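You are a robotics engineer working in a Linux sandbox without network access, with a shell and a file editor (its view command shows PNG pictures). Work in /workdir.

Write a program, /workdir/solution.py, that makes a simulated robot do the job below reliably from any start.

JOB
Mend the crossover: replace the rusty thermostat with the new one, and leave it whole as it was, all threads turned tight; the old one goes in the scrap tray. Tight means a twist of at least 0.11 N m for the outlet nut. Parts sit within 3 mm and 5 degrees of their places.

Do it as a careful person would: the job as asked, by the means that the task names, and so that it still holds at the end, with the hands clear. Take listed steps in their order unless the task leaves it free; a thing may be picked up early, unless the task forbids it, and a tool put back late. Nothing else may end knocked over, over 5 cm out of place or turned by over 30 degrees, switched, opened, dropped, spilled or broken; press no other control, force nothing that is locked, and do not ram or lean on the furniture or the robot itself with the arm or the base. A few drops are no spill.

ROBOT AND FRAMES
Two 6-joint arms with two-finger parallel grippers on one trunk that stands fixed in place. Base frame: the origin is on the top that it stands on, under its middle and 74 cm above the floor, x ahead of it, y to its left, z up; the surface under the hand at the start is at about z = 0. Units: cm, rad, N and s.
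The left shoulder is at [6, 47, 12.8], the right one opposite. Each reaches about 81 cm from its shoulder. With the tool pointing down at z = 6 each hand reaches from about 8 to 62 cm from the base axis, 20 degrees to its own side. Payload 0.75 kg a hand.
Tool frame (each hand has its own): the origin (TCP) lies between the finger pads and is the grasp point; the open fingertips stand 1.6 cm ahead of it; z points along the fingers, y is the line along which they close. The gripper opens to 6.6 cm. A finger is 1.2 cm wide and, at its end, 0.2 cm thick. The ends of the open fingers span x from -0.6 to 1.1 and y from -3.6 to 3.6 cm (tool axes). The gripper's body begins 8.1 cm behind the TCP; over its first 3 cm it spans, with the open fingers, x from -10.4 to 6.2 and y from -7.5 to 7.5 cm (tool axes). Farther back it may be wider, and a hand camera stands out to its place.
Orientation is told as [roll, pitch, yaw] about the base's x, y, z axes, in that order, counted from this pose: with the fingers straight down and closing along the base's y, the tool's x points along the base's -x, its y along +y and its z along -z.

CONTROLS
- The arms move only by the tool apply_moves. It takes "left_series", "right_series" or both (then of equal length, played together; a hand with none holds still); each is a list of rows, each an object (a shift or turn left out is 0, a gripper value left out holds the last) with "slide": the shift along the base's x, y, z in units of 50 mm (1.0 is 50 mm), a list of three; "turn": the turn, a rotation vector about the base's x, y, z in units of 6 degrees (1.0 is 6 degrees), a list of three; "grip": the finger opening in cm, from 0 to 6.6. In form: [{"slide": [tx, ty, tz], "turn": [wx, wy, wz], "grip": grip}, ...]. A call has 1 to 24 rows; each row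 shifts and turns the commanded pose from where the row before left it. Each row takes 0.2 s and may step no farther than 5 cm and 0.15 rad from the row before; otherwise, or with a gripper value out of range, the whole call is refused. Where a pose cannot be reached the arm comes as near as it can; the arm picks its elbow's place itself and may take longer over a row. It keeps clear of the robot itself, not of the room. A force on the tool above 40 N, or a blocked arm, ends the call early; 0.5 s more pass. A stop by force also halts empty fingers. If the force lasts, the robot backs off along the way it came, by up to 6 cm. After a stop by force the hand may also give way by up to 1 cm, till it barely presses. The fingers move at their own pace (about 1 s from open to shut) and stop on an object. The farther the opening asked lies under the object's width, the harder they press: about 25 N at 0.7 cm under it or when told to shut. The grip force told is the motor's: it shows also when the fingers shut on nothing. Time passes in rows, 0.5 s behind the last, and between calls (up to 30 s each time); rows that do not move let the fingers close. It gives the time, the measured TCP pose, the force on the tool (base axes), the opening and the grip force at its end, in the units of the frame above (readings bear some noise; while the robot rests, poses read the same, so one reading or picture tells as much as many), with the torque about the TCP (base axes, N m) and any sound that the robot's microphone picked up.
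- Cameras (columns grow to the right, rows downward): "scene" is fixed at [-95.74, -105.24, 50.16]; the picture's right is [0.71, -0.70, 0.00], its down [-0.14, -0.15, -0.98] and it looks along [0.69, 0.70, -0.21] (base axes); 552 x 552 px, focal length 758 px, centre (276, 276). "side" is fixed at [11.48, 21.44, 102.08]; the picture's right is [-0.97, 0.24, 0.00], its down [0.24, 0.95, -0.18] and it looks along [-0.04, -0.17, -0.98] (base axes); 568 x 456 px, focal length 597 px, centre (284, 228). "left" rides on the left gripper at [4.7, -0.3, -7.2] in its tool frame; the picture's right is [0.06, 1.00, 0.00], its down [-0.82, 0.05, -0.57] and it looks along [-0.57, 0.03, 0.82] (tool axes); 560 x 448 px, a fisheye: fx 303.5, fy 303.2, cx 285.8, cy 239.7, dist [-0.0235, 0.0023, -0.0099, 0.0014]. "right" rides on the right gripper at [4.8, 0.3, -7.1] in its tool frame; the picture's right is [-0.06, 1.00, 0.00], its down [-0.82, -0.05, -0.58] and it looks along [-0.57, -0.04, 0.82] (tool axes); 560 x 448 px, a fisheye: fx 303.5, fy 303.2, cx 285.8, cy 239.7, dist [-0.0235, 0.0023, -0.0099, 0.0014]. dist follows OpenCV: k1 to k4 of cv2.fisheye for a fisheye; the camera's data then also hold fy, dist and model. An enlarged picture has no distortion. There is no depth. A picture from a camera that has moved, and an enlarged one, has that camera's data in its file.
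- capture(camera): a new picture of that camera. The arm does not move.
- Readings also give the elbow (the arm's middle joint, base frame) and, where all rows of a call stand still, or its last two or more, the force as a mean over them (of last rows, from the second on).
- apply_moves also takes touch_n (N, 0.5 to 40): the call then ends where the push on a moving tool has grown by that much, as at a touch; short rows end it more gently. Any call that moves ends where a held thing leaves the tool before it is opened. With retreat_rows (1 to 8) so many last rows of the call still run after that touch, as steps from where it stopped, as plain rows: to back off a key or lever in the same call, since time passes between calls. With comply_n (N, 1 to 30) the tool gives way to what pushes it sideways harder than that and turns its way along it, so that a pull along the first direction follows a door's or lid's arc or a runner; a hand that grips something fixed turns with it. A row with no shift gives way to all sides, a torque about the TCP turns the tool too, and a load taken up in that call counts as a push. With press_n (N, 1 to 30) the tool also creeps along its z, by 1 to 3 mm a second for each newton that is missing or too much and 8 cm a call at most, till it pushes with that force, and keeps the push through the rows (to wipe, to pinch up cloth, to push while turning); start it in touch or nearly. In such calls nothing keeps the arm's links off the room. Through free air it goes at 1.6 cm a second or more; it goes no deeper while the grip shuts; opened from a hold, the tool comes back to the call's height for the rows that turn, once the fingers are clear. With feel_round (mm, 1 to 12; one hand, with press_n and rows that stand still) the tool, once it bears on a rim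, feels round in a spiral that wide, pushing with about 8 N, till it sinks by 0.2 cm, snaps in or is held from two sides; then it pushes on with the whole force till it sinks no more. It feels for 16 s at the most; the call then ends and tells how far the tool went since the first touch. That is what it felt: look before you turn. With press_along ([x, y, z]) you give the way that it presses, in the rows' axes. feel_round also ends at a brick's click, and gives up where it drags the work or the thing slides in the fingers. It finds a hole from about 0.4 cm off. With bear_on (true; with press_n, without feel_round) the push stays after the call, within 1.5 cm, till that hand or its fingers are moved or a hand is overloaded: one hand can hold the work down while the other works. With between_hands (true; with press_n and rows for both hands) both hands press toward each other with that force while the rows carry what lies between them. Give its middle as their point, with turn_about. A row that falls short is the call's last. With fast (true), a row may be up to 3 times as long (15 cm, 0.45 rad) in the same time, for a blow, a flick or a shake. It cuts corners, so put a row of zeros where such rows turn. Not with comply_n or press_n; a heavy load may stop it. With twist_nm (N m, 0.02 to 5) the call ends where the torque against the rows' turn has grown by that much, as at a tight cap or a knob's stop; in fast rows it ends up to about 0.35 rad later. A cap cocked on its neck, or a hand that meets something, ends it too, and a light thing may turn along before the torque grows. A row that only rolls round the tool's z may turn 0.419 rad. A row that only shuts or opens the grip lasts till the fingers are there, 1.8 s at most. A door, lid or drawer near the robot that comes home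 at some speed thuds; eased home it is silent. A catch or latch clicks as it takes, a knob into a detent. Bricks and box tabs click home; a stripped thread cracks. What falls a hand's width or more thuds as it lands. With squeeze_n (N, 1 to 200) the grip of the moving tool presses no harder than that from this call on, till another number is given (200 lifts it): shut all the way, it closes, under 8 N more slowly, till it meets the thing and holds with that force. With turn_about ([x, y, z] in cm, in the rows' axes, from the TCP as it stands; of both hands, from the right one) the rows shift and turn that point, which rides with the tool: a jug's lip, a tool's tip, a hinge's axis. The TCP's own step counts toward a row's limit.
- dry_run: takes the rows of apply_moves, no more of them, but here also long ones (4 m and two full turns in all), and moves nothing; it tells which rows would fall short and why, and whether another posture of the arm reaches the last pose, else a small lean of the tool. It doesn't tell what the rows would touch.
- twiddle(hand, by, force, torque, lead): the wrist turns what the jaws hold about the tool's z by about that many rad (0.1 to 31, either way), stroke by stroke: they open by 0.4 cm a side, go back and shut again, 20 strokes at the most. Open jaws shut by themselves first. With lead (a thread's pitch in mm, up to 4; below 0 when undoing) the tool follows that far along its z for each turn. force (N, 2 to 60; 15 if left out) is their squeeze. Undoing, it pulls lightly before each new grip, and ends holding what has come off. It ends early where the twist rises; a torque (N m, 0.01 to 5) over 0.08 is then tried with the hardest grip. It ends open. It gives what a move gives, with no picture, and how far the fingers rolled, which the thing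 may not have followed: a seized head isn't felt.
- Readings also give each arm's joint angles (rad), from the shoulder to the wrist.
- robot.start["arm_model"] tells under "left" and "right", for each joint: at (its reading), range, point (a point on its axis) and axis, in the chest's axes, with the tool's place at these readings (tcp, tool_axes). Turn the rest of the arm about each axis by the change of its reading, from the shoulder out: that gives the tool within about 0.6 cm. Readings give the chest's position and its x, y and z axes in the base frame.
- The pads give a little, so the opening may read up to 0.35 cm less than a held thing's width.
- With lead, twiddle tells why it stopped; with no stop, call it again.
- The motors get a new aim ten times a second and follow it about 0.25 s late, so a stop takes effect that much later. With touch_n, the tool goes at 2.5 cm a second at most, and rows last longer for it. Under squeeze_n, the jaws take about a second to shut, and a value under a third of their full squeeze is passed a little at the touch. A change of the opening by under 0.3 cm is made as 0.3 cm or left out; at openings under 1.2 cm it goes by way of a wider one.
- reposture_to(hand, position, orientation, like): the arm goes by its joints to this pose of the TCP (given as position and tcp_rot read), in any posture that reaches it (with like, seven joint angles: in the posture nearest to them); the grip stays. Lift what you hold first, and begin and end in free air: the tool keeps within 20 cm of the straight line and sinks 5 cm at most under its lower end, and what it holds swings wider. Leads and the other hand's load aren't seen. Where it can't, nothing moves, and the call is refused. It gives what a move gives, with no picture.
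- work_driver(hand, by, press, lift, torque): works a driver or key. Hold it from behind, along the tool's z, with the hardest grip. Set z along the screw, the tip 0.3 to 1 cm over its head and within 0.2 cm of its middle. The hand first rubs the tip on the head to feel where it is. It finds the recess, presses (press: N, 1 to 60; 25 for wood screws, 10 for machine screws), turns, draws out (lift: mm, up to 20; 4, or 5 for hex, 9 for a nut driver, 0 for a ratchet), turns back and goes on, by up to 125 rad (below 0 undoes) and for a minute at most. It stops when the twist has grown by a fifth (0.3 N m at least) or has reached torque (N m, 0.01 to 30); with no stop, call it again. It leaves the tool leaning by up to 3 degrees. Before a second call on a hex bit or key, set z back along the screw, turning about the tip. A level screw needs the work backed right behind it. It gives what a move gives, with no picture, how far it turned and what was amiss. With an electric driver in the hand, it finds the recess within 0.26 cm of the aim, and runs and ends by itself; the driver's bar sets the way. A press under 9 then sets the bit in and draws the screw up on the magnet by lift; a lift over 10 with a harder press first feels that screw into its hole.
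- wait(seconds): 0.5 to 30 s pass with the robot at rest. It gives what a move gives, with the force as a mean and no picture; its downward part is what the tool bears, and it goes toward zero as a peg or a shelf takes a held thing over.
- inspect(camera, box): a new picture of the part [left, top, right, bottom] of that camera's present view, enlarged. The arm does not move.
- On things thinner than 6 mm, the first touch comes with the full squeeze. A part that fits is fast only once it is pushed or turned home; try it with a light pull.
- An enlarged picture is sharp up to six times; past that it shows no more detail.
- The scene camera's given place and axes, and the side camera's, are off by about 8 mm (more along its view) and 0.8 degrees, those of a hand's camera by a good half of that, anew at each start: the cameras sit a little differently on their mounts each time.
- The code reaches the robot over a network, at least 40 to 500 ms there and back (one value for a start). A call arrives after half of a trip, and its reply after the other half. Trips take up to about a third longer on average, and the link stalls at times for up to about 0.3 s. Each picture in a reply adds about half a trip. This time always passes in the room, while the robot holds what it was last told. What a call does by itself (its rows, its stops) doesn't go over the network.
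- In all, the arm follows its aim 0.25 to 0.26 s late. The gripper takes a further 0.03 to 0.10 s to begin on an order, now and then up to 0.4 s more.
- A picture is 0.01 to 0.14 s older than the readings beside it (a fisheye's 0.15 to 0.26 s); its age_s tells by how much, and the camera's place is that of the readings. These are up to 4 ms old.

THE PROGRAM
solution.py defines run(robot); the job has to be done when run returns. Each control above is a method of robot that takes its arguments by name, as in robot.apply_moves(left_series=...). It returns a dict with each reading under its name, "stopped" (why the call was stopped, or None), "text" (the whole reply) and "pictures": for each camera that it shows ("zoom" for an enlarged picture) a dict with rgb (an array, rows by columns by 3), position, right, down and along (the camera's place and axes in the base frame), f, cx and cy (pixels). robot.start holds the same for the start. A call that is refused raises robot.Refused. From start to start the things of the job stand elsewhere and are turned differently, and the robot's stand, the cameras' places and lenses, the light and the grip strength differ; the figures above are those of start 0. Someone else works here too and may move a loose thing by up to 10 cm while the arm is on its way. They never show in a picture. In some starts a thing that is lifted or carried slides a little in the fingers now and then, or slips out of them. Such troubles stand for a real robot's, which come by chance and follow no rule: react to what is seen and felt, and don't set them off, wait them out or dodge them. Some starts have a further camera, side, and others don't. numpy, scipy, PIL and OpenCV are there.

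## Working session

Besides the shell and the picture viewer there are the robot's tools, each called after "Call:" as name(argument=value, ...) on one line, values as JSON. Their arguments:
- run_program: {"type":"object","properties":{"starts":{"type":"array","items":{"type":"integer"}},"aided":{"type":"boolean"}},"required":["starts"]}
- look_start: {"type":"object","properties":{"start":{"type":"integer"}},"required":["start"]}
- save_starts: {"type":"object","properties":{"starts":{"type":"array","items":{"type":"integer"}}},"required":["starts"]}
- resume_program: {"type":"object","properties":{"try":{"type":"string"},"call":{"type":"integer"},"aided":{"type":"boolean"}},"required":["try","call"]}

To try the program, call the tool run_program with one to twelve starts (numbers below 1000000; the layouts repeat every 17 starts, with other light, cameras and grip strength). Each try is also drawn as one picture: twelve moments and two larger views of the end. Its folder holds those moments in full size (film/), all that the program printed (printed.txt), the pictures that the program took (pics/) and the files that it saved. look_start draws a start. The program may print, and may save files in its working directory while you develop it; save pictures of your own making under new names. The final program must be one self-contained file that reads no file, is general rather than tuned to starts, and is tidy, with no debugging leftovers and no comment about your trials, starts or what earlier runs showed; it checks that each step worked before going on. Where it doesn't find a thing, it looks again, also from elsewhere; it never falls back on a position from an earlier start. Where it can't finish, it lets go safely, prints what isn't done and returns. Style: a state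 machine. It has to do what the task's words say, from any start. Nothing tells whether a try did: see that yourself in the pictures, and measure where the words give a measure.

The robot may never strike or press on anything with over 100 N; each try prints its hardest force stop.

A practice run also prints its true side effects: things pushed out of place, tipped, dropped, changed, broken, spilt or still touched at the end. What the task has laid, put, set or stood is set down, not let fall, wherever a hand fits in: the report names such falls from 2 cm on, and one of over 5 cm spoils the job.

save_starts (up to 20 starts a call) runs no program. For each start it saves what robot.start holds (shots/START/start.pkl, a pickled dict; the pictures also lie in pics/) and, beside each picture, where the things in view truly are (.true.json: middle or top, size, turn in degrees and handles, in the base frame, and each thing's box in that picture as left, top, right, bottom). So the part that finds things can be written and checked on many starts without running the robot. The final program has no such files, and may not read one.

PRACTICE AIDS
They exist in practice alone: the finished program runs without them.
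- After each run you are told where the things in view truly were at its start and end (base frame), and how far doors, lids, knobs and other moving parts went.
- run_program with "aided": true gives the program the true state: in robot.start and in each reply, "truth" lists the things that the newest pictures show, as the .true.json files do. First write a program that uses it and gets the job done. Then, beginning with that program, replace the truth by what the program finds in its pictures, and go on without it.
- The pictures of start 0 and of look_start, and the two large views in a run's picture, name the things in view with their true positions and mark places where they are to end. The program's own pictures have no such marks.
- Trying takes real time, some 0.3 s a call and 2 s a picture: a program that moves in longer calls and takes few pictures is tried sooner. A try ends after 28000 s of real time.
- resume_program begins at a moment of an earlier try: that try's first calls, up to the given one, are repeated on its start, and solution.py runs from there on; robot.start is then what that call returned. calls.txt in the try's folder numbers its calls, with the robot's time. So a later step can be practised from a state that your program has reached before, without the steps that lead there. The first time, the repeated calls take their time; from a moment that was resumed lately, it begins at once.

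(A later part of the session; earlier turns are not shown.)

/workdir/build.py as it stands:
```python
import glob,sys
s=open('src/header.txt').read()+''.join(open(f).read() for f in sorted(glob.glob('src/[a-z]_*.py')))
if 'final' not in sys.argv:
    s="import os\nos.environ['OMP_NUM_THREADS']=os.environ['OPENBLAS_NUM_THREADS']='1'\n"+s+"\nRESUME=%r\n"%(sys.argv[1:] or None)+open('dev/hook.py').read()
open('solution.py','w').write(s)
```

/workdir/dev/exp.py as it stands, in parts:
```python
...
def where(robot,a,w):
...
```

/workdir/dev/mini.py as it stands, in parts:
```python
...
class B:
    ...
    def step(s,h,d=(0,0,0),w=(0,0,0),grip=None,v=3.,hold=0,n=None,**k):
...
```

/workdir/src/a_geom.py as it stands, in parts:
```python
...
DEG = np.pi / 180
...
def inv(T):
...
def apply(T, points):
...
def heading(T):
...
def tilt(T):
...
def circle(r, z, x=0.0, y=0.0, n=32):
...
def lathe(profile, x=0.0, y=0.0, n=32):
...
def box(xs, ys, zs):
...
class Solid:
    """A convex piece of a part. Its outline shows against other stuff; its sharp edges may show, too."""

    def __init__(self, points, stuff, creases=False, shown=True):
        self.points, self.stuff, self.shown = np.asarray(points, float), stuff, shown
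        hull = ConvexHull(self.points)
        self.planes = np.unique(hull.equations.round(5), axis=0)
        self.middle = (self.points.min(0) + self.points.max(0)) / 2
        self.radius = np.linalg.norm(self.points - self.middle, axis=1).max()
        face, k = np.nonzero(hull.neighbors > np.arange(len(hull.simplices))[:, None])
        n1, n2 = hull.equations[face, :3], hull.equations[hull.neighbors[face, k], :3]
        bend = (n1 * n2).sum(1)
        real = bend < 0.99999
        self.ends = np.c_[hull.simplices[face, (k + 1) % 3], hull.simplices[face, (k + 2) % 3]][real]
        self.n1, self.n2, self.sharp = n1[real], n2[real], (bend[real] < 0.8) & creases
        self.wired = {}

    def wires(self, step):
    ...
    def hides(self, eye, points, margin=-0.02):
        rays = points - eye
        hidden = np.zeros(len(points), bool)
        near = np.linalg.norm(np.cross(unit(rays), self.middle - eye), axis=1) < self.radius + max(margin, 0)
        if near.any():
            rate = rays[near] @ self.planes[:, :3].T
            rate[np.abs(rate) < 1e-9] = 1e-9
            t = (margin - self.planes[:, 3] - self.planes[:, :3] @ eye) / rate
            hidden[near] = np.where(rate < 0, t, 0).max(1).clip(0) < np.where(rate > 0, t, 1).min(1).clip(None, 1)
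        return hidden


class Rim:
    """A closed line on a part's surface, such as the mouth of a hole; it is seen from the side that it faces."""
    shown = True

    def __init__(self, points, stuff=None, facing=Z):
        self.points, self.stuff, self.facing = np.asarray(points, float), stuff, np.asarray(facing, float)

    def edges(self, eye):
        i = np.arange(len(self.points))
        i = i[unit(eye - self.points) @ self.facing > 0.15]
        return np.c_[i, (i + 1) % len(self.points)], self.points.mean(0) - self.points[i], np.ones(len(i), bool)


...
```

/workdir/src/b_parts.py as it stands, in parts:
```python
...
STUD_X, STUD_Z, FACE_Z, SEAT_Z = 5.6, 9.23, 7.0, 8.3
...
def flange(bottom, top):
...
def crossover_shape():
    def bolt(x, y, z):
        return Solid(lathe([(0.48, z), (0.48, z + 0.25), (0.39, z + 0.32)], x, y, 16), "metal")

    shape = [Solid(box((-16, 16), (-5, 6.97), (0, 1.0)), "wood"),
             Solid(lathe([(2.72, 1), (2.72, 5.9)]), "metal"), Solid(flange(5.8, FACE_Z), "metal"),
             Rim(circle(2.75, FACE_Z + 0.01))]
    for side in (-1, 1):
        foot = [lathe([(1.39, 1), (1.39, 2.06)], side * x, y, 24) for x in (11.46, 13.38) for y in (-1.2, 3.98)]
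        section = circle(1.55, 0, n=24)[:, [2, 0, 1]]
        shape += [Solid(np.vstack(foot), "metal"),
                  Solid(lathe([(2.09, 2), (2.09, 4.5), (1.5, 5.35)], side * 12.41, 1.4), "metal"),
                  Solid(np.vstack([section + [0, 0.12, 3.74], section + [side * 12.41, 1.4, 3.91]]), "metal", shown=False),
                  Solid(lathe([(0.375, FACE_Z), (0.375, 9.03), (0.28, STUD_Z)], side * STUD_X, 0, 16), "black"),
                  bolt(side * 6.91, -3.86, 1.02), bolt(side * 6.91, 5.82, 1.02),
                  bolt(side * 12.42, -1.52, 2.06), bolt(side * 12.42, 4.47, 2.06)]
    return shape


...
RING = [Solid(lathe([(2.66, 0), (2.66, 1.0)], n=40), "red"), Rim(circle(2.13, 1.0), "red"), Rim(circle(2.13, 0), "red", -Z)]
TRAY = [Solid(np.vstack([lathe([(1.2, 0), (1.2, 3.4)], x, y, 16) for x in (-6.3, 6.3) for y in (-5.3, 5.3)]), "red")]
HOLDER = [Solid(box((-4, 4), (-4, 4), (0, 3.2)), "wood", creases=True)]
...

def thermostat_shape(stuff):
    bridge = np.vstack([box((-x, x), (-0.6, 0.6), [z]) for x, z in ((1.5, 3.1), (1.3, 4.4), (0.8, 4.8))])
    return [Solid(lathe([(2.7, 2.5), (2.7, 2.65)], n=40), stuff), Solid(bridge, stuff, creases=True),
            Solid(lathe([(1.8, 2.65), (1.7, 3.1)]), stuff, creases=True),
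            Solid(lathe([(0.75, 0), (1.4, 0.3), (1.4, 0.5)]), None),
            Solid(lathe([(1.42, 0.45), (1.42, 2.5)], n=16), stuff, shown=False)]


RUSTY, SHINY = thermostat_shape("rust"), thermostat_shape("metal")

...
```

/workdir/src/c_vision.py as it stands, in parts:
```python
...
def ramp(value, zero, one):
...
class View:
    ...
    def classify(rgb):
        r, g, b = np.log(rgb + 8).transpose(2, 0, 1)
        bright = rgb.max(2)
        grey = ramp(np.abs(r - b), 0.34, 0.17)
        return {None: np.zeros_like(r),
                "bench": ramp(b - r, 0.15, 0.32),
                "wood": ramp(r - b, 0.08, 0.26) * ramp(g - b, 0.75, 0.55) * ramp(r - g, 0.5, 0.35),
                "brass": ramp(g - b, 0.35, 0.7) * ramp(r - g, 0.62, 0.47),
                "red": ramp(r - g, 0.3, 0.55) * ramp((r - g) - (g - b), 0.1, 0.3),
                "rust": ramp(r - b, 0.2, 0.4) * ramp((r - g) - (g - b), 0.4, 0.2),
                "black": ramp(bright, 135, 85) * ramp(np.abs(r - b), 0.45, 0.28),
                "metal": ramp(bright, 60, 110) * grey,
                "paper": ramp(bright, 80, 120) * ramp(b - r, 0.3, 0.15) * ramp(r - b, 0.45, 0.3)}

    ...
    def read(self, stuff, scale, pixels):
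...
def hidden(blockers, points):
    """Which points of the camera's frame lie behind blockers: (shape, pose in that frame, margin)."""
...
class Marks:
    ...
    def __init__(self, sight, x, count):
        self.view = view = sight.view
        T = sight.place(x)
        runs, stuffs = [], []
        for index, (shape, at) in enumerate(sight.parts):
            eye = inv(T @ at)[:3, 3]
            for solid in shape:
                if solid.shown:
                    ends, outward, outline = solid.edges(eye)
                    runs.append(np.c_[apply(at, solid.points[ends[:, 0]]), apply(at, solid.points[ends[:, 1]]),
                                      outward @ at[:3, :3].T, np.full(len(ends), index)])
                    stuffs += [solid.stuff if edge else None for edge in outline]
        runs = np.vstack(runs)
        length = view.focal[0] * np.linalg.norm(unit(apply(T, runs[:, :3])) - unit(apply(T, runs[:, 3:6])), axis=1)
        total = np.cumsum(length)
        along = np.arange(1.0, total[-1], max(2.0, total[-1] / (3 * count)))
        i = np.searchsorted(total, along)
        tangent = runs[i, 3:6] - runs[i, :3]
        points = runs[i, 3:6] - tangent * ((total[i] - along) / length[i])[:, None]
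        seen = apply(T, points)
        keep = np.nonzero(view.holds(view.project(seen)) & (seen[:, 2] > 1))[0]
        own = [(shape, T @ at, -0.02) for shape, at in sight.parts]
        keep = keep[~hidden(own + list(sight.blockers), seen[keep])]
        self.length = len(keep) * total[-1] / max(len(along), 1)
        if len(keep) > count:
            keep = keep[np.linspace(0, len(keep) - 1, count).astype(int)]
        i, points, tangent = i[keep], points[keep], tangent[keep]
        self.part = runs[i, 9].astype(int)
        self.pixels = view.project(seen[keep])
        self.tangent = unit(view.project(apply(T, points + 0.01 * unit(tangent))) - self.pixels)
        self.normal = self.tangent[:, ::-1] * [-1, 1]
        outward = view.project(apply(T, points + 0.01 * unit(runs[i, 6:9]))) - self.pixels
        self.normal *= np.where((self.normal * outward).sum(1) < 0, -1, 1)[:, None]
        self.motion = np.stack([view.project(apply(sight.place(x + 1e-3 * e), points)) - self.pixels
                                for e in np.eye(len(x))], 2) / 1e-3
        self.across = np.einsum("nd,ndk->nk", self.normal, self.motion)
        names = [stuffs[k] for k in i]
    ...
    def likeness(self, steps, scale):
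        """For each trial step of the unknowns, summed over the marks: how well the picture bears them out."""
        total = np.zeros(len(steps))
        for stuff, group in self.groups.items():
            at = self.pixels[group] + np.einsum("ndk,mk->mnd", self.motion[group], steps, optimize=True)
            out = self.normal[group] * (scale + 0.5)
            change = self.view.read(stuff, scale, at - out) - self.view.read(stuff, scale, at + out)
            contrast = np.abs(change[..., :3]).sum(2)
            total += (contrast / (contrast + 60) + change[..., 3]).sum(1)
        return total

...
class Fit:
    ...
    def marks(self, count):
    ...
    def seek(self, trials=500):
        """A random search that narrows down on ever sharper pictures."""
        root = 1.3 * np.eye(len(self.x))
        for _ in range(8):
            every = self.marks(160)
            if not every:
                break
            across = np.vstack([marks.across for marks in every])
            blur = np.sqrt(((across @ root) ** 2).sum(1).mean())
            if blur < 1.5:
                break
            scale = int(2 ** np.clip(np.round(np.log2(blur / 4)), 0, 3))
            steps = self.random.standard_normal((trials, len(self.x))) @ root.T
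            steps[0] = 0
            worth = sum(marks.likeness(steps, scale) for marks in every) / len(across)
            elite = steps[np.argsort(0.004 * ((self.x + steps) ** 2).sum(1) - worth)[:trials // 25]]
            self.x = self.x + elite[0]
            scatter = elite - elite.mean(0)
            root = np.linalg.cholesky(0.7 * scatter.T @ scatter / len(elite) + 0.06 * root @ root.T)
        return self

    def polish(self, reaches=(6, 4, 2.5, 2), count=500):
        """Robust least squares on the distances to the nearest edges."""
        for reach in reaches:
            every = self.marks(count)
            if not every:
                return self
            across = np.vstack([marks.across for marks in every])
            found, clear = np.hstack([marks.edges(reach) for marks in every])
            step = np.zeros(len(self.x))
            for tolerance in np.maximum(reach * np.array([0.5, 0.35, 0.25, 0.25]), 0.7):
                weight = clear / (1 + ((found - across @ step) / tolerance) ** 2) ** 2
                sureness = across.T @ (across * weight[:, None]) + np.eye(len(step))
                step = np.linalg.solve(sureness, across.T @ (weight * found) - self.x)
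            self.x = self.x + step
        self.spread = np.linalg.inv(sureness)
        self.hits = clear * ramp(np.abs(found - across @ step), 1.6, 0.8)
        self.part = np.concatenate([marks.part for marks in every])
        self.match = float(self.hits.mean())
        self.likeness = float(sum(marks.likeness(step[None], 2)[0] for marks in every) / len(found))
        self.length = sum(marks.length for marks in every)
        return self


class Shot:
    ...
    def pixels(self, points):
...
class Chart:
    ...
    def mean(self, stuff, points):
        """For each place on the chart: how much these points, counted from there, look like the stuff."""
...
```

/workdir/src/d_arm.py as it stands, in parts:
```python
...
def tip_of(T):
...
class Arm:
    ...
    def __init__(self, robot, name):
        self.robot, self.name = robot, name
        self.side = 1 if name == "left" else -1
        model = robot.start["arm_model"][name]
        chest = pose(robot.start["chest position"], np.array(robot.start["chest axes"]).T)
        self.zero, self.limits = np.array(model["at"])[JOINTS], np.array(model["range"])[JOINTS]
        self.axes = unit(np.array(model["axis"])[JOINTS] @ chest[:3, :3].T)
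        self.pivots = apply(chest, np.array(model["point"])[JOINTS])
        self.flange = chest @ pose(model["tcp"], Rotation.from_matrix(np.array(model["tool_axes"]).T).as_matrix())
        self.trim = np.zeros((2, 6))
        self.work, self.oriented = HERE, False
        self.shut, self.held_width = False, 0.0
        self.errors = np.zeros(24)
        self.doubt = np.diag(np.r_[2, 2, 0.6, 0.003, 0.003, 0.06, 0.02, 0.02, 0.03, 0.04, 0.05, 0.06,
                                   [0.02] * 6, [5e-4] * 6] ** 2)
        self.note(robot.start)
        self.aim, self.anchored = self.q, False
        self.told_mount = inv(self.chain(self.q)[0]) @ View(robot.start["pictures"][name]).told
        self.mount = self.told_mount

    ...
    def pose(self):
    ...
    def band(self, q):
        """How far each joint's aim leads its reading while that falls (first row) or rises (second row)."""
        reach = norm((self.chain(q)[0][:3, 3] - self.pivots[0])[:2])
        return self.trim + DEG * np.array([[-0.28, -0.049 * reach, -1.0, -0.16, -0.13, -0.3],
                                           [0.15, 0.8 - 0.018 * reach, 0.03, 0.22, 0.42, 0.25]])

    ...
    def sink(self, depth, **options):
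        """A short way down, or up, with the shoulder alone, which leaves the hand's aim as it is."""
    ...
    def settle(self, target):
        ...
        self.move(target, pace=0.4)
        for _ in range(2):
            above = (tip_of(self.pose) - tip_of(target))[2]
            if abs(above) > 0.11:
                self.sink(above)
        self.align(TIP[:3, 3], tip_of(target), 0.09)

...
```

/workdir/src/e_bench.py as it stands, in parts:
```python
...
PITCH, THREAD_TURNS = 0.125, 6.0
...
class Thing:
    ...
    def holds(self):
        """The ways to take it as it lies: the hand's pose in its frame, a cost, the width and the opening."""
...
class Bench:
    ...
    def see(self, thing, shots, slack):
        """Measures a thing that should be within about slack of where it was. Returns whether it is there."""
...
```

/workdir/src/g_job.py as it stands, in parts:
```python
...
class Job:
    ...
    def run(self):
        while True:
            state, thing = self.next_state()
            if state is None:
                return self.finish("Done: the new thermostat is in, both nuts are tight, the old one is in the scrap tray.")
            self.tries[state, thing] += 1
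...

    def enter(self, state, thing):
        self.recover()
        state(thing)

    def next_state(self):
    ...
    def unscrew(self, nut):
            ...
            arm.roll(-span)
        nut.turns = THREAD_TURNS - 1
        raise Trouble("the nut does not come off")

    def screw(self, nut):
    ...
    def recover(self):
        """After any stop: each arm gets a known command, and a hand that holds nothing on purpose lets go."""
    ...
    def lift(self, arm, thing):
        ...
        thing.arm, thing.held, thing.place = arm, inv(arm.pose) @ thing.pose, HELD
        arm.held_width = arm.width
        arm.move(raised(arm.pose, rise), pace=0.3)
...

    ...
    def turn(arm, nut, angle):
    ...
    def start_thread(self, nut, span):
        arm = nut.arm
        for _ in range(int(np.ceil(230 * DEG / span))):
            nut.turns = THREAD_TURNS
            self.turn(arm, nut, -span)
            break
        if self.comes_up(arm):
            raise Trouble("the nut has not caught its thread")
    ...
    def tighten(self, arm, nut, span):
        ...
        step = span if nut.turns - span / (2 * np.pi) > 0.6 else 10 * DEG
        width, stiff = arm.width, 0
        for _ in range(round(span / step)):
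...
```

View /workdir/v/m.png

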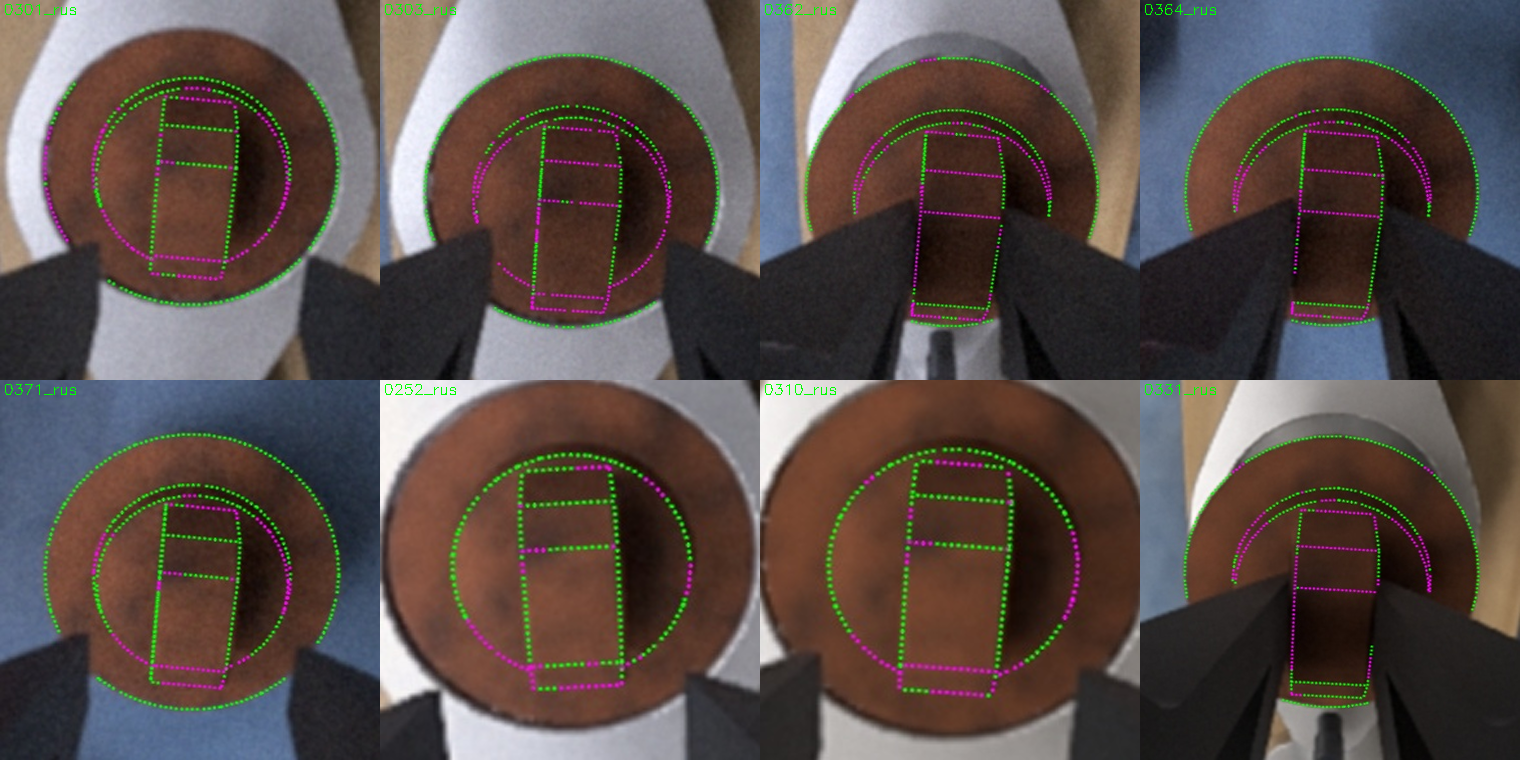

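```bash
cd /workdir && ls runs/025_start7 runs/025_start7/film | head -40; grep -n '^33[0-5]\b' runs/025_start7/calls.txt | cut -c1-400; cat runs/025_start7/printed.txt | tail -12 | cut -c1-300; grep -v 'joints allow' runs/025_start7/dev.txt | grep '^\[33[0-7] ' | cut -c1-200; grep -v 'joints allow' runs/025_start2/dev.txt | sed -n '/^\[371/,$p' | grep -v ' loc ' | cut -c1-200 | head -24
```

```text
runs/025_start7:
calls.txt
dev.txt
film
film.png
o
pics
printed.txt
s
solution.py

runs/025_start7/film:
00_0s.png
01_34s.png
02_77s.png
03_119s.png
04_168s.png
05_211s.png
06_296s.png
07_367s.png
08_512s.png
09_634s.png
10_874s.png
11_939s.png
330:330 688.0 s apply_moves
331:331 688.5 s capture
332:332 692.5 s apply_moves
333:333 693.7 s wait
334:334 694.7 s reposture_to
335:335 696.2 s apply_moves
take: the rusty thermostat is not where it was
scrap: stopped in row 11 (left hand): the held thing left the tool; the commanded pose is now the measured one
scrap: the rusty thermostat was not made out in the hand
search: the rusty thermostat was not found
search: the rusty thermostat was not found
search: a pose is out of the left arm's reach
search: the rusty thermostat was not found
search: the rusty thermostat was not found
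search: a pose is out of the left arm's reach
search: the rusty thermostat was not found
Not done: the rusty thermostat is not in the scrap tray; the new thermostat is not in its place; the seal ring is not in its place; the water outlet is not in its place; an outlet nut is not tight; an outlet nut is not tight.
[331 688]       loc l 1 tip [ 0.17 -0.05 11.8 ] d [ 0.01 -0.01 -0.01] [ 0. -0.  0.]
[331 688]    see rusty held [-0.06 -0.08  7.95] y-2 t[0.4 1. ] m0.56 l0.65 H[ 0.19 -0.03  3.85] | T (-0.0 -0.1 8.0) y-2 t0
[331 688] # scrap rusty thermostat 1 cpu 45
[332 692] !STOP apply_moves stopped in row 11 (left hand): the held thing left the tool; the commanded pose is now the measured one
[332 692] !TROUBLE Trouble('stopped in row 11 (left hand): the held thing left the tool; the commanded pose is now the measured one') ['scrap', 'travel', 'follow', 'send']
[332 692] # scrap rusty thermostat 2 cpu 45
[337 701]       loc l 1 tip [-28.74  -3.42  15.68] d [0.02 0.01 0.05] [ 0. -0. -0.]
[337 701] !  UNSEEN rusty lost [-28.62  -3.51  12.15] y-3 t[1.5 1.9] m0.21 l0.23  | T (-3.4 0.7 7.0) y-1 t0
[337 701] !  UNSEEN rusty lost [-27.64  -3.35  11.77] y0 t[5.  0.1] m0.23 l0.32  | T (-3.4 0.7 7.0) y-1 t0
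[337 701] !TROUBLE Trouble('the rusty thermostat was not made out in the hand') ['scrap', 'watch']
[337 701] # search rusty thermostat 1 cpu 46
[371 913]    see rusty loose [-22.26   8.93   0.02] y-3 t[ 0.1 -0.6] m0.71 l0.59  | T (-22.2 8.7 -0.0) y-1 t0
[371 913] # take rusty thermostat 3 cpu 195
[373 916]    see rusty loose [-22.22   8.94   0.02] y-2 t[ 0.1 -0.4] m0.73 l0.63  | T (-22.2 8.7 -0.0) y-1 t0
[375 919]    see rusty loose [-22.23   8.96   0.  ] y-2 t[ 0.2 -0.6] m0.67 l0.58  | T (-22.2 8.7 -0.0) y-1 t0
[377 924]       sink 0.20 [ 0.06 -0.07 -0.  ]
[378 926]       sink 0.20 [-0.04  0.06 -0.  ]
[380 930]       align 2 [-0.01  0.03  0.2 ]
[381 931]      grip l 1.22 33.2 tip [-21.92   8.97   3.66]
[383 934] !  UNSEEN rusty held [-22.39   8.8    2.56] y-3 t[ 0.2 -0.3] m0.55 l0.60 H[0.28 0.   3.65] | T (-22.4 8.6 2.5) y-2 t0
[383 934] !  UNSEEN rusty held [-22.39   8.8    2.56] y-3 t[ 0.2 -0.4] m0.55 l0.60 H[0.27 0.   3.65] | T (-22.4 8.6 2.5) y-2 t0
[383 934] !TROUBLE Trouble('the rusty thermostat was not made out in the hand') ['take', 'lift', 'watch']
[383 934] # scrap rusty thermostat 1 cpu 197
[385 939]    see rusty held [-29.69  -3.86  11.92] y-1 t[0.5 0.7] m0.71 l0.64 H[ 0.28 -0.01  3.63] | T (-29.6 -3.9 11.7) y0 t1
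[385 939]    see scrap loose [-29.2   -3.52   0.05] y-0 t[0.3 0.1] m1.00 l1.56  | T (-29.0 -3.5 -0.0) y0 t0
[387 943]    see rusty held [-29.28  -3.64   5.03] y-0 t[ 0.4 -0.1] m0.75 l0.66 H[ 0.28 -0.01  3.64] | T (-29.1 -3.7 4.9) y1 t0
[387 943]    see scrap loose [-29.18  -3.48   0.07] y-0 t[ 0.3 -0.2] m1.00 l1.60  | T (-29.0 -3.5 -0.0) y0 t0
[390 951]       sink 0.45 [ 0.03  0.03 -0.  ]
[394 956] !  UNSEEN rusty scrapped [-29.66  -3.89   0.58] y1 t[-0.   0.2] m0.60 l0.33  | T (-29.6 -3.9 0.4) y2 t0
[394 956] !TROUBLE Trouble('the rusty thermostat is not where it was') ['scrap', 'set_down', 'let_go', 'confirm']
[394 956] # search rusty thermostat 1 cpu 198
[400 970]    find rusty False [-19.22  -2.27   0.64] y-12 t62 21s | T (-29.6 -3.9 0.4) y2 t0
[400 970] !TROUBLE Trouble('the rusty thermostat was not found') ['search']
[400 970] # search rusty thermostat 2 cpu 220
[404 1001]    find rusty True [-4.8   5.71  3.47] y-38 t129 31s | T (-29.6 -3.9 0.4) y2 t0
```

View /workdir/runs/025_start7/film.png

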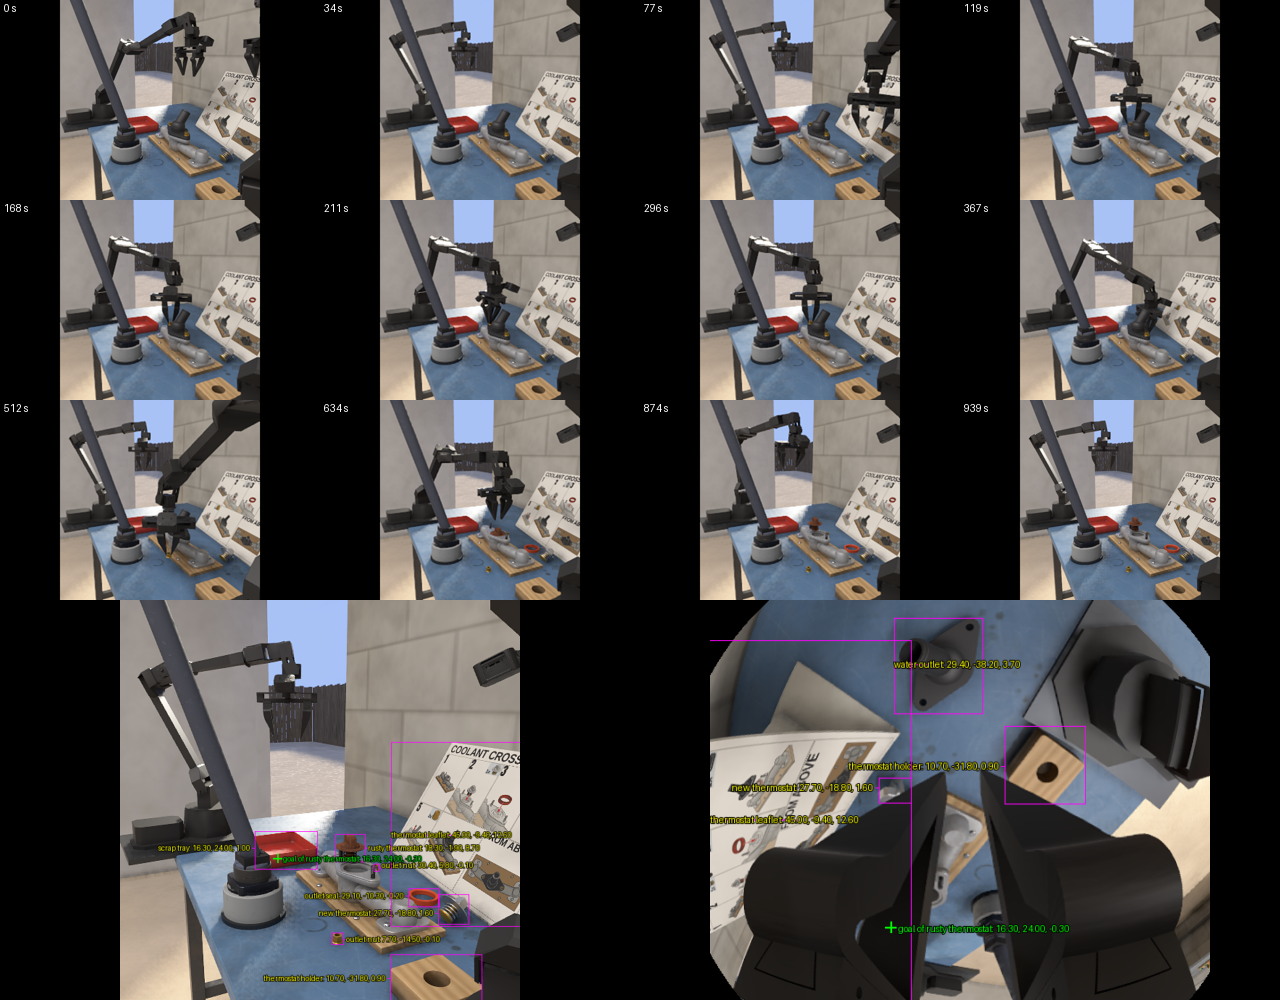

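```bash
cd /workdir && cat > dev/off.py <<'E'
exec(open('/workdir/dev/core.py').read())
class Rec: pass
REC=Rec()
class Un(pickle.Unpickler):
    def persistent_load(s,k): return eval(k)
def load(f): return Un(open(f,'rb')).load()
def Pt(T): return 'none' if T is None else '%s y%.0f t%s'%(T[:3,3].round(2),heading(T)/DEG,(T[:2,2]*57.3).round(1) if tilt(T)<.5 else round(tilt(T)/DEG))
E
python3 - <<'E'
exec(open('dev/off.py').read())
for f in ['0331','0332']:
    job,W=load('runs/025_start7/s/%s_job.pkl'%f)
    a=job.arms[0]; print(Pt(a.pose@job.bench.old.held),a.width,a.squeeze,a.held_width)
E
```

```text
[-0.06 -0.08  7.95] y-2 t[0.4 1. ] 1.23 27.1 1.23
[-5.91  0.89 14.11] y-2 t[0.6 0.6] 0.0 21.4 1.23
```

```bash
cd /workdir && for s in 2 9 7; do echo == $s; grep -h '# \| sink\| grip' runs/025_start$s/dev.txt | grep -v search | sed 's/^\[[0-9]* [0-9]*\] *//; s/cpu.*//; s/tip.*//' | awk '/^sink/{gsub(/[][]/,""); printf "s%s>%s ",$2,$5; next} /^grip/{printf "G%s ",$3; next} {printf "\n%s",$0}' | cut -c1-330 | head -12; done
python3 - <<'E'
exec(open('dev/off.py').read())
for s,f in (('2','0301'),('2','0371'),('2','0394'),('9','0252'),('7','0310'),('7','0331')):
    b,thing,shots,slack=load('runs/025_start%s/s/%s_see.pkl'%(s,f)); sh=shots[0]
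    def col(P):
        px=sh.pixels(P); ok=sh.view.holds(px)&~hidden(sh.fingers,apply(inv(sh.camera),P)); px=px[ok].round().astype(int)
        if len(px)<3: return ''
        c=np.log(cv2.GaussianBlur(sh.view.rgb,(0,0),1)[px[:,1],px[:,0]]+8)
        return 'rg%s gb%s v%s'%(np.percentile(c[:,0]-c[:,1],[5,50,95]).round(2),np.percentile(c[:,1]-c[:,2],[5,50,95]).round(2),np.exp(np.median(c[:,0])).round())
    print(s,f,'rust',col(apply(thing.pose,np.vstack([circle(r,2.65) for r in (1,1.5,2,2.3)]))),'| wood',col(box(np.linspace(-5,5,20),(-4.5,6.5),[1])),'| tray',col(apply(b.tray.pose,box(np.linspace(-5,5,20),(-4.5,4.5),[.4]))))
E
```

```text
== 2

# survey  1 
# unscrew outlet nut 1 G1.2 G1.2 G1.2 G1.2 G1.2 s0.17>-0.32 s-0.14>0.09 G1.2 s-0.13>0.06 G1.2 G1.2 G1.2 G1.2 G1.2 s-0.13>0.18 G1.2 G1.2 G1.2 G1.2 G1.2 s-0.60>0. G1.2 s-0.60>0. G1.2 s-0.60>0. G1.2 s-0.60>0.64 
# park outlet nut 1 s0.45>-0. 
# unscrew outlet nut 1 G1.2 G1.2 G1.2 G1.2 G1.2 G1.2 G1.2 s-0.13>0. s-0.13>-0. G1.2 G1.2 s-0.11>-0. s-0.11>0. G1.2 s-0.12>0.09 G1.2 s-0.60>-0. G1.2 s-0.60>0.03 G1.2 s-0.60>0.37 
# park outlet nut 1 s0.45>-0.11 
# take water outlet 1 s-0.22>0.34 s0.12>-0.14 G4.88 
# park water outlet 1 s0.45>0. 
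# take seal ring 1 G0.47 
# park seal ring 1 s0.45>-0. 
# take rusty thermostat 1 
# take rusty thermostat 2 s0.15>-0.04 G1.22 
== 9

# survey  1 
# unscrew outlet nut 1 G1.19 G1.19 G1.19 s-0.15>0.06 G1.19 G1.19 G1.19 s-0.14>-0. s-0.14>-0. G1.19 s-0.14>0. s-0.14>-0. G1.19 s-0.12>-0. s-0.12>0. G1.19 s-0.13>0. s-0.13>0. G1.19 s-0.16>0.14 G1.19 s-0.60>-0.06 G1.19 s-0.60>-0.03 G1.19 s-0.60>0.37 
# park outlet nut 1 s0.45>-0.25 s0.45>0. 
# unscrew outlet nut 1 G1.19 G1.19 G1.19 G1.19 G1.19 G1.19 G1.19 G1.19 s-0.60>0.08 s-0.21>0.15 G1.19 s-0.60>-0.03 s-0.21>0.19 G1.19 s-0.60>0.54 
# park outlet nut 1 s0.45>0. 
# take water outlet 1 s-0.19>0.08 s-0.11>0.05 G4.9 
# park water outlet 1 s0.45>0. 
# take seal ring 1 s-0.25>0.17 G0.48 
# park seal ring 1 s0.45>0. 
# take rusty thermostat 1 
# take rusty thermostat 2 
== 7

# survey  1 
# unscrew outlet nut 1 s-0.15>-0. s-0.15>-0.06 G1.2 s-0.21>0. s-0.21>0.06 G1.2 s-0.19>-0. s-0.19>0.06 G1.2 s-0.14>0.12 G1.2 G1.2 s-0.27>0.2 G1.2 G1.2 s-0.26>0.12 s-0.14>-0.06 G1.2 G1.2 s-0.13>0. s-0.13>0.06 G1.2 s-0.23>0.12 s-0.11>-0.06 G1.2 s-0.27>0. s-0.27>0.12 G1.2 s-0.26>0.06 s-0.20>-0.02 G1.2 s0.15>-0.17 G1.2 G1.2 G1.2 s-0.
# park outlet nut 1 s0.45>0. 
# unscrew outlet nut 1 G1.2 G1.2 G1.2 G1.2 G1.2 G1.2 G1.2 G1.2 s-0.60>0. G1.2 s-0.60>0.02 s-0.18>0.27 G1.2 s-0.60>0.46 
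# park outlet nut 1 s0.45>0.01 
# take water outlet 1 s-0.13>0.26 s0.13>-0.17 G4.9 
# park water outlet 1 s0.45>-0.02 
# take seal ring 1 s-0.16>0. s-0.16>-0. G0.48 
# park seal ring 1 s0.45>0. 
# take rusty thermostat 1 
# take rusty thermostat 2 G1.23 
2 0301 rust rg[0.39 0.43 0.49] gb[0.16 0.21 0.28] v97.0 | wood rg[-0.    0.17  0.2 ] gb[-0.04  0.2   0.24] v163.0 | tray 
2 0371 rust rg[0.37 0.42 0.46] gb[0.16 0.21 0.26] v104.0 | wood rg[0.15 0.16 0.17] gb[0.19 0.2  0.22] v180.0 | tray rg[0.56 0.59 0.76] gb[-0.04 -0.03  0.02] v188.0
2 0394 rust rg[0.4  0.5  0.55] gb[0.18 0.31 0.38] v117.0 | wood rg[0.15 0.16 0.17] gb[0.15 0.19 0.21] v180.0 | tray rg[0.66 0.87 0.94] gb[-0.03  0.01  0.05] v167.0
9 0252 rust rg[0.38 0.42 0.46] gb[0.16 0.21 0.24] v109.0 | wood rg[-0.02  0.02  0.19] gb[-0.06  0.01  0.24] v163.0 | tray 
7 0310 rust rg[0.42 0.46 0.51] gb[0.25 0.3  0.33] v98.0 | wood rg[0.01 0.21 0.21] gb[0.01 0.29 0.32] v164.0 | tray 
7 0331 rust rg[0.42 0.47 0.52] gb[0.25 0.31 0.35] v72.0 | wood rg[0.05 0.21 0.47] gb[0.05 0.29 0.32] v144.0 | tray 
```

```bash
cd /workdir && python3 - <<'E'
import re
def sub(f,a,b,n=1):
    s=open(f).read(); assert s.count(a)>=1,(f,a); open(f,'w').write(s.replace(a,b) if n==0 else s.replace(a,b,n))
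open('dev/ed.py','w').write('''def sub(f,a,b):
    f='/workdir/'+(f if '/' in f else [x for x in __import__('glob').glob('src/%s_*.py'%f)][0]); s=open(f).read(); assert s.count(a)==1,(f,s.count(a),a); open(f,'w').write(s.replace(a,b))
''')
exec(open('dev/ed.py').read())
sub('a','''    """A convex piece of a part. Its outline shows against other stuff; its sharp edges may show, too."""

    def __init__(self, points, stuff, creases=False, shown=True):
        self.points, self.stuff, self.shown = np.asarray(points, float), stuff, shown
''','''    """A convex piece of a part.

    Its outline, and with creases its sharp edges too, show as clearly as shown says (0 to 1).
    A hollow one doesn't hide what lies within it.
    """

    def __init__(self, points, stuff, creases=False, shown=1.0, hollow=False):
        self.points, self.stuff, self.shown, self.hollow = np.asarray(points, float), stuff, shown, hollow
''')
sub('a','''            hidden[near] = np.where(rate < 0, t, 0).max(1).clip(0) < np.where(rate > 0, t, 1).min(1).clip(None, 1)
''','''            enters, leaves = np.where(rate < 0, t, 0).max(1).clip(0), np.where(rate > 0, t, 2).min(1)
            hidden[near] = (enters < np.minimum(leaves, 1)) & ~(self.hollow & (leaves > 1))
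''')
sub('a','    shown = True\n','    shown = 1.0\n')
s=open('src/b_parts.py').read().replace('shown=False','shown=0'); open('src/b_parts.py','w').write(s)
sub('b','''Solid(lathe([(2.72, 1), (2.72, 5.9)]), "metal"), Solid(flange(5.8, FACE_Z), "metal"),''','''Solid(lathe([(2.72, 1), (2.72, 5.79)]), "metal"), Solid(flange(5.8, FACE_Z), "metal", hollow=True),''')
sub('b','''for y in (-5.3, 5.3)]), "red")]''','''for y in (-5.3, 5.3)]), "red", hollow=True)]''')
sub('b','''def thermostat_shape(stuff):''','''def thermostat_shape(stuff, relief):''')
sub('b','''Solid(bridge, stuff, creases=True),
            Solid(lathe([(1.8, 2.65), (1.7, 3.1)]), stuff, creases=True),''','''Solid(bridge, stuff, creases=True, shown=relief),
            Solid(lathe([(1.8, 2.65), (1.7, 3.1)]), stuff, creases=True, shown=relief),''')
sub('b','''thermostat_shape("rust"), thermostat_shape("metal")''','''thermostat_shape("rust", 0.3), thermostat_shape("metal", 1.0)''')
sub('c','''"rust": ramp(r - b, 0.2, 0.4) * ramp((r - g) - (g - b), 0.4, 0.2),''','''"rust": ramp(r - g, 0.24, 0.34) * ramp((r - g) - (g - b), 0.0, 0.1) * ramp((r - g) - (g - b), 0.48, 0.32),''')
sub('c','''np.full(len(ends), index)])''','''np.full((len(ends), 2), (index, solid.shown))])''')
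sub('c','''        self.part = runs[i, 9].astype(int)
''','''        self.part, self.weight = runs[i, 9].astype(int), runs[i, 10]
''')
sub('c','''total += (contrast / (contrast + 60) + change[..., 3]).sum(1)''','''total += (contrast / (contrast + 60) + change[..., 3]) @ self.weight[group]''')
sub('c','''worth = sum(marks.likeness(steps, scale) for marks in every) / len(across)''','''worth = sum(marks.likeness(steps, scale) for marks in every) / sum(marks.weight.sum() for marks in every)''')
sub('c','''        self.hits = clear * ramp(np.abs(found - across @ step), 1.6, 0.8)
        self.part = np.concatenate([marks.part for marks in every])
        self.match = float(self.hits.mean())
        self.likeness = float(sum(marks.likeness(step[None], 2)[0] for marks in every) / len(found))
''','''        weights = np.concatenate([marks.weight for marks in every])
        self.match = float(np.average(clear * ramp(np.abs(found - across @ step), 1.6, 0.8), weights=weights))
        self.likeness = float(sum(marks.likeness(step[None], 2)[0] for marks in every) / weights.sum())
''')
sub('c','''        for index, (shape, at) in enumerate(sight.parts):''','''        for shape, at in sight.parts:''')
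sub('c','''np.full((len(ends), 2), (index, solid.shown))])''','''np.full(len(ends), solid.shown)])''')
sub('c','''self.part, self.weight = runs[i, 9].astype(int), runs[i, 10]''','''self.weight = runs[i, 9]''')
sub('d','''        for _ in range(2):
            above = (tip_of(self.pose) - tip_of(target))[2]
            if abs(above) > 0.11:
                self.sink(above)
''','''        stuck = 0.0
        for _ in range(3):
            above = (tip_of(self.pose) - tip_of(target))[2]
            if abs(above) > 0.11:
                self.sink(above + stuck * np.sign(above))
                stuck = 0.15 if (tip_of(self.pose) - tip_of(target))[2] / above > 0.6 else 0.0
''')
sub('d','''        self.trim = np.zeros((2, 6))
''','')
sub('d','''return self.trim + DEG * np.array([[-0.28, -0.049 * reach, -1.0, -0.16, -0.13, -0.3],
                                           [''','''return DEG * np.array([[-0.28, -0.049 * reach, -1.0, -0.16, -0.13, -0.3],
                               [''')
sub('g','''        while True:
            state, thing = self.next_state()
''','''        while True:
            self.recover()
            state, thing = self.next_state()
''')
sub('g','''        self.recover()
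        state(thing)
''','''        state(thing)
''')
sub('g','''        for _ in range(int(np.ceil(230 * DEG / span))):
            nut.turns = THREAD_TURNS
            self.turn(arm, nut, -span)
            break
''','''        nut.turns = THREAD_TURNS
        self.turn(arm, nut, -span)
''')
sub('g','width, stiff = arm.width, 0','width = arm.width')
E
python3 - <<'E'
exec(open('/workdir/dev/off.py').read())
_m=measure
def measure(*a,**k):
    global F; F=_m(*a,**k); return F
for s,f in (('2','0301'),('2','0303'),('2','0371'),('2','0383'),('2','0394'),('9','0252'),('7','0310'),('7','0331'),('7','0337')):
    b,thing,shots,slack=load('/workdir/runs/025_start%s/s/%s_see.pkl'%(s,f)); print(s,f,b.see(thing,shots,slack),Pt(F.pose),round(F.match,2),round(F.likeness,2))
E
python3 build.py 025_start2 296
```

```text
2 0301 True [-0.04 -0.05  4.55] y-2 t[-1.   0.2] 0.81 0.95
2 0303 True [-0.09 -0.06  4.56] y-2 t[0.1 0.2] 0.72 0.88
2 0371 True [-22.26   8.93   0.02] y-3 t[ 0.1 -0.6] 0.83 0.95
2 0383 True [-22.39   8.8    2.56] y-3 t[ 0.2 -0.4] 0.73 0.95
2 0394 True [-29.7   -3.89   0.53] y1 t[0.7 0.3] 0.81 0.9
9 0252 True [0.   0.11 4.18] y-1 t[ 0.1 -1. ] 0.74 1.1
7 0310 True [-0.06 -0.06  4.62] y-1 t[-0.3  0.7] 0.8 1.03
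7 0331 True [-0.06 -0.07  7.95] y-2 t[0.4 0.8] 0.73 1.02
7 0337 False [-30.28  -4.05  11.98] y25 t[0.4 1. ] 0.18 0.24
```

Call:
resume_program(try="025_start2", call=296, aided=true)

```text
start 2: the program ran to its end; ended at 1609 s after 550 calls; force stops 0; side effects: none; picture: runs/026_start2/film.png
truly, at the start (base frame, cm): new thermostat middle [18.8, -18.9, 2.4], turned 95.0 degrees; water outlet middle [20.2, -0.5, 11.3], turned -88.0 degrees; outlet nut middle [19.4, 5.0, 8.8], turned -88.0 degrees; outlet nut middle [19.9, -6.2, 8.8], turned -88.0 degrees; scrap top [15.1, 28.3, 0.4], turned -88.0 degrees; thermostat leaflet middle [47.6, -6.6, 13.2], turned -75.0 degrees; thermostat holder middle [16.2, -27.7, 1.6], turned -88.0 degrees; scrap tray middle [15.1, 28.3, 1.7], turned -88.0 degrees
truly, at the end (base frame, cm): new thermostat middle [19.7, -0.5, 6.6], turned 91.0 degrees; water outlet middle [20.3, -0.5, 11.3], turned -88.0 degrees; outlet nut middle [19.4, 5.0, 8.8], turned 80.0 degrees; outlet nut middle [19.9, -6.2, 8.8], turned -162.0 degrees; rusty thermostat middle [15.1, 28.5, 2.8], turned -87.0 degrees; scrap top [15.1, 28.2, 0.4], turned -88.0 degrees; thermostat holder middle [16.2, -27.7, 1.6], turned -88.0 degrees; scrap tray middle [15.1, 28.2, 1.7], turned -88.0 degrees; thermostat leaflet middle [47.6, -6.6, 13.2], turned -75.0 degrees
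fit: the seal ring does not go into its place
Done: the new thermostat is in, both nuts are tight, the old one is in the scrap tray.
```

```bash
cd /workdir && grep -v ' loc \| grip ' runs/026_start2/dev.txt | sed -n '/# take new/,/# take outlet nut/p' | cut -c1-170
```

```text
[324 639] # take new thermostat 1 cpu 6
[327 649]    see new t loose [18.39 -1.53  0.06] y2 t[-0.3  0.7] m0.83 l0.82  | T (18.3 -1.5 -0.0) y-177 t0
[329 652]    see new t loose [18.4  -1.5   0.05] y3 t[-0.1  0.2] m0.82 l0.81  | T (18.3 -1.5 -0.0) y-177 t0
[331 657]       align 1 [-0.03 -0.06 -0.  ]
[334 662]    see new t held [18.5  -1.56  2.36] y4 t[-0.2  0.2] m0.78 l0.75 H[ 0.38 -0.04  3.48] | T (18.4 -1.5 2.3) y-177 t0
[334 662] # fit new thermostat 1 cpu 7
[336 668]    see new t held [-0.04 -0.1   8.49] y-1 t[0.  0.7] m0.76 l0.57 H[ 0.39 -0.02  3.47] | T (-0.1 -0.0 8.5) y179 t0
[338 672]    see new t held [0.24 0.06 5.21] y1 t[-0.2 -0.6] m0.68 l0.47 H[ 0.4  -0.05  3.46] | T (0.2 0.0 5.2) y179 t0
[343 682]       align 5 [-0.03 -0.08  1.06]
[344 685]       sink 1.26 [ 0.04 -0.01 -1.07]
[346 691]    see new t held [-0.09 -0.03  4.19] y0 t[0.2 0.5] m0.75 l0.48 H[ 0.32 -0.03  3.47] | T (-0.1 0.1 4.2) y179 t0
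[350 697]    see new t askew [-0.08 -0.    4.2 ] y-1 t[0.5 0.7] m0.75 l0.54  | T (-0.1 0.1 4.2) y179 t0
[350 697] # take seal ring 1 cpu 9
[356 715]    see seal  loose [-14.66 -18.62   0.03] y-45 t[ 0.1 -0.1] m0.86 l1.32  
[358 718]    see seal  loose [-14.69 -18.59  -0.04] y-45 t[-0.3  0.1] m0.90 l1.40  
[360 723]       align 1 [0.02 0.02 0.06]
[363 727]    see seal  held [-14.89 -18.52   2.48] y-45 t[-0.2  0.5] m0.89 l1.47 H[0.39 2.36 0.59] 
[363 727] # fit seal ring 1 cpu 11
[367 740]    see seal  held [-0.08 -0.03 10.92] y0 t[-0.2 -0.6] m0.89 l1.35 H[0.39 2.37 0.64] 
[369 744]    see seal  held [-0.2   0.12  7.75] y0 t[ 0.1 -0.1] m0.90 l1.30 H[0.39 2.37 0.63] 
[374 754]       align 5 [-0.06 -0.    0.88]
[375 757]       sink 1.08 [-0.08 -0.02 -0.81]
[376 757]    see seal  held [-0.15 -0.07  6.95] y0 t[-0.3  0.8] m0.91 l1.25 H[0.38 2.37 0.62] 
[378 760]    see seal  held [-0.16  0.06  7.69] y0 t[ 0.7 -0.7] m0.91 l1.30 H[0.39 2.37 0.62] 
[381 766]       align 3 [ 0.01 -0.01  0.82]
[382 769]       sink 1.02 [-0.17  0.07 -0.8 ]
[383 769]    see seal  held [-0.18  0.03  6.88] y0 t[ 1.6 -0.3] m0.92 l1.24 H[0.39 2.36 0.63] 
[385 771]    see seal  held [-0.17  0.24  7.67] y0 t[0.1 0. ] m0.89 l1.28 H[0.39 2.37 0.6 ] 
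[387 776]       align 2 [0.02 0.02 0.79]
[388 779]       sink 0.99 [-0.12 -0.16 -0.79]
[389 779]    see seal  held [-0.07 -0.1   6.9 ] y0 t[-0.5  1.4] m0.90 l1.25 H[0.39 2.38 0.59] 
[391 781]    see seal  held [-0.21  0.01  7.57] y0 t[ 0.1 -0.1] m0.87 l1.30 H[0.39 2.37 0.57] 
[396 792]       align 5 [-0.02 -0.01  0.73]
[397 794]       sink 0.93 [-0.05 -0.01 -0.65]
[398 794]    see seal  held [-0.13 -0.02  6.91] y0 t[ 2.2 -0.6] m0.91 l1.24 H[0.44 2.36 0.59] 
[400 797]    see seal  held [-0.09  0.15  7.71] y0 t[-1.  -0.2] m0.92 l1.28 H[0.4  2.38 0.6 ] 
[405 807]       align 5 [0.04 0.07 0.95]
[406 810]       sink 1.15 [-0.04 -0.06 -0.94]
[409 812]    see seal  held [-0.15 -0.05  6.86] y0 t[ 3.6 -0.9] m0.87 l1.15 H[0.51 2.32 0.5 ] 
[411 814]    see seal  held [-0.1   0.15  7.6 ] y0 t[-4.8  1.5] m0.84 l1.29 H[0.37 2.37 0.6 ] 
[413 819]       align 2 [-0.05  0.01  0.86]
[414 822]       sink 1.06 [ 0.02  0.   -0.84]
[415 822]    see seal  held [-0.12 -0.06  6.94] y0 t[-1.5  0.9] m0.88 l1.23 H[0.45 2.37 0.52] 
[415 822] !TROUBLE Trouble('the seal ring does not go into its place') ['fit']
[415 822] # fit seal ring 2 cpu 16
[417 825]    see seal  held [-0.1   0.14 10.46] y0 t[-1.2  0.1] m0.89 l1.36 H[0.4  2.4  0.55] 
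[419 828]    see seal  held [-0.24  0.09  7.71] y0 t[ 0.4 -0.2] m0.89 l1.31 H[0.4  2.39 0.55] 
[421 833]       align 2 [-0.01  0.03  0.91]
[422 836]       sink 1.11 [-0.18 -0.02 -0.85]
[423 836]    see seal  held [-0.19  0.01  6.89] y0 t[0.4 0.3] m0.95 l1.25 H[0.4  2.38 0.56] 
[425 839]    see seal  held [0.03 0.14 7.62] y0 t[0.2 0.3] m0.91 l1.29 H[0.4  2.39 0.55] 
[430 850]       align 5 [-0.09 -0.03  0.61]
[431 852]       sink 0.81 [ 0.02  0.07 -0.71]
[432 852]    see seal  held [-0.17  0.01  6.82] y0 t[ 3.3 -1.5] m0.85 l1.23 H[0.46 2.38 0.51] 
[434 855]    see seal  held [-0.05  0.26  7.4 ] y0 t[-2.6  1.4] m0.92 l1.26 H[0.38 2.39 0.53] 
[435 858]       align 1 [-0.01  0.03  0.54]
[436 860]       sink 0.74 [-0.02 -0.03 -0.7 ]
[437 860]    see seal  held [-0.   -0.03  6.83] y0 t[-1.5 -1.2] m0.96 l1.14 H[0.39 2.42 0.44] 
[441 867]    see seal  askew [-0.01  0.    6.85] y0 t[-0.2 -1.1] m0.89 l1.25  
[441 867] # take water outlet 1 cpu 19
[445 878]    see water loose [-23.92  18.13   0.2 ] y-0 t[0.2 0.1] m0.78 l0.97  | T (-23.9 18.4 -0.0) y0 t0
[447 881]    see water loose [-23.87  18.11   0.23] y-0 t[-0.   0.1] m0.75 l0.92  | T (-23.9 18.4 -0.0) y0 t0
[448 885]       align 0 [0.06 0.05 0.05]
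[451 889]    see water held [-23.95  18.38   2.53] y0 t[0.5 0.4] m0.76 l0.98 H[ 0.48 -0.    2.02] | T (-23.9 18.7 2.3) y0 t0
[451 889] # fit water outlet 1 cpu 20
[454 898]    see water held [-0.04  0.21 10.68] y0 t[0.5 0.1] m0.75 l1.14 H[0.47 0.   2.03] | T (-0.1 0.8 10.6) y0 t0
[456 901]    see water held [-0.21  0.27  9.64] y0 t[0.6 0.2] m0.74 l1.14 H[ 0.47 -0.    2.03] | T (-0.2 0.9 9.6) y0 t1
[461 912]       align 5 [-0.13  0.01  2.75]
[462 914]       sink 1.20 [ 0.09 -0.02 -0.96]
[463 914]    see water held [-0.07 -0.02  8.8 ] y0 t[1.4 0.9] m0.76 l1.12 H[0.45 0.   2.03] | T (0.0 0.6 8.6) y0 t2
[468 924]    see water askew [0.04 0.04 6.97] y0 t[0.  0.3] m0.79 l1.09  | T (0.0 0.6 7.0) y0 t0
[468 924] # take outlet nut 1 cpu 22
```

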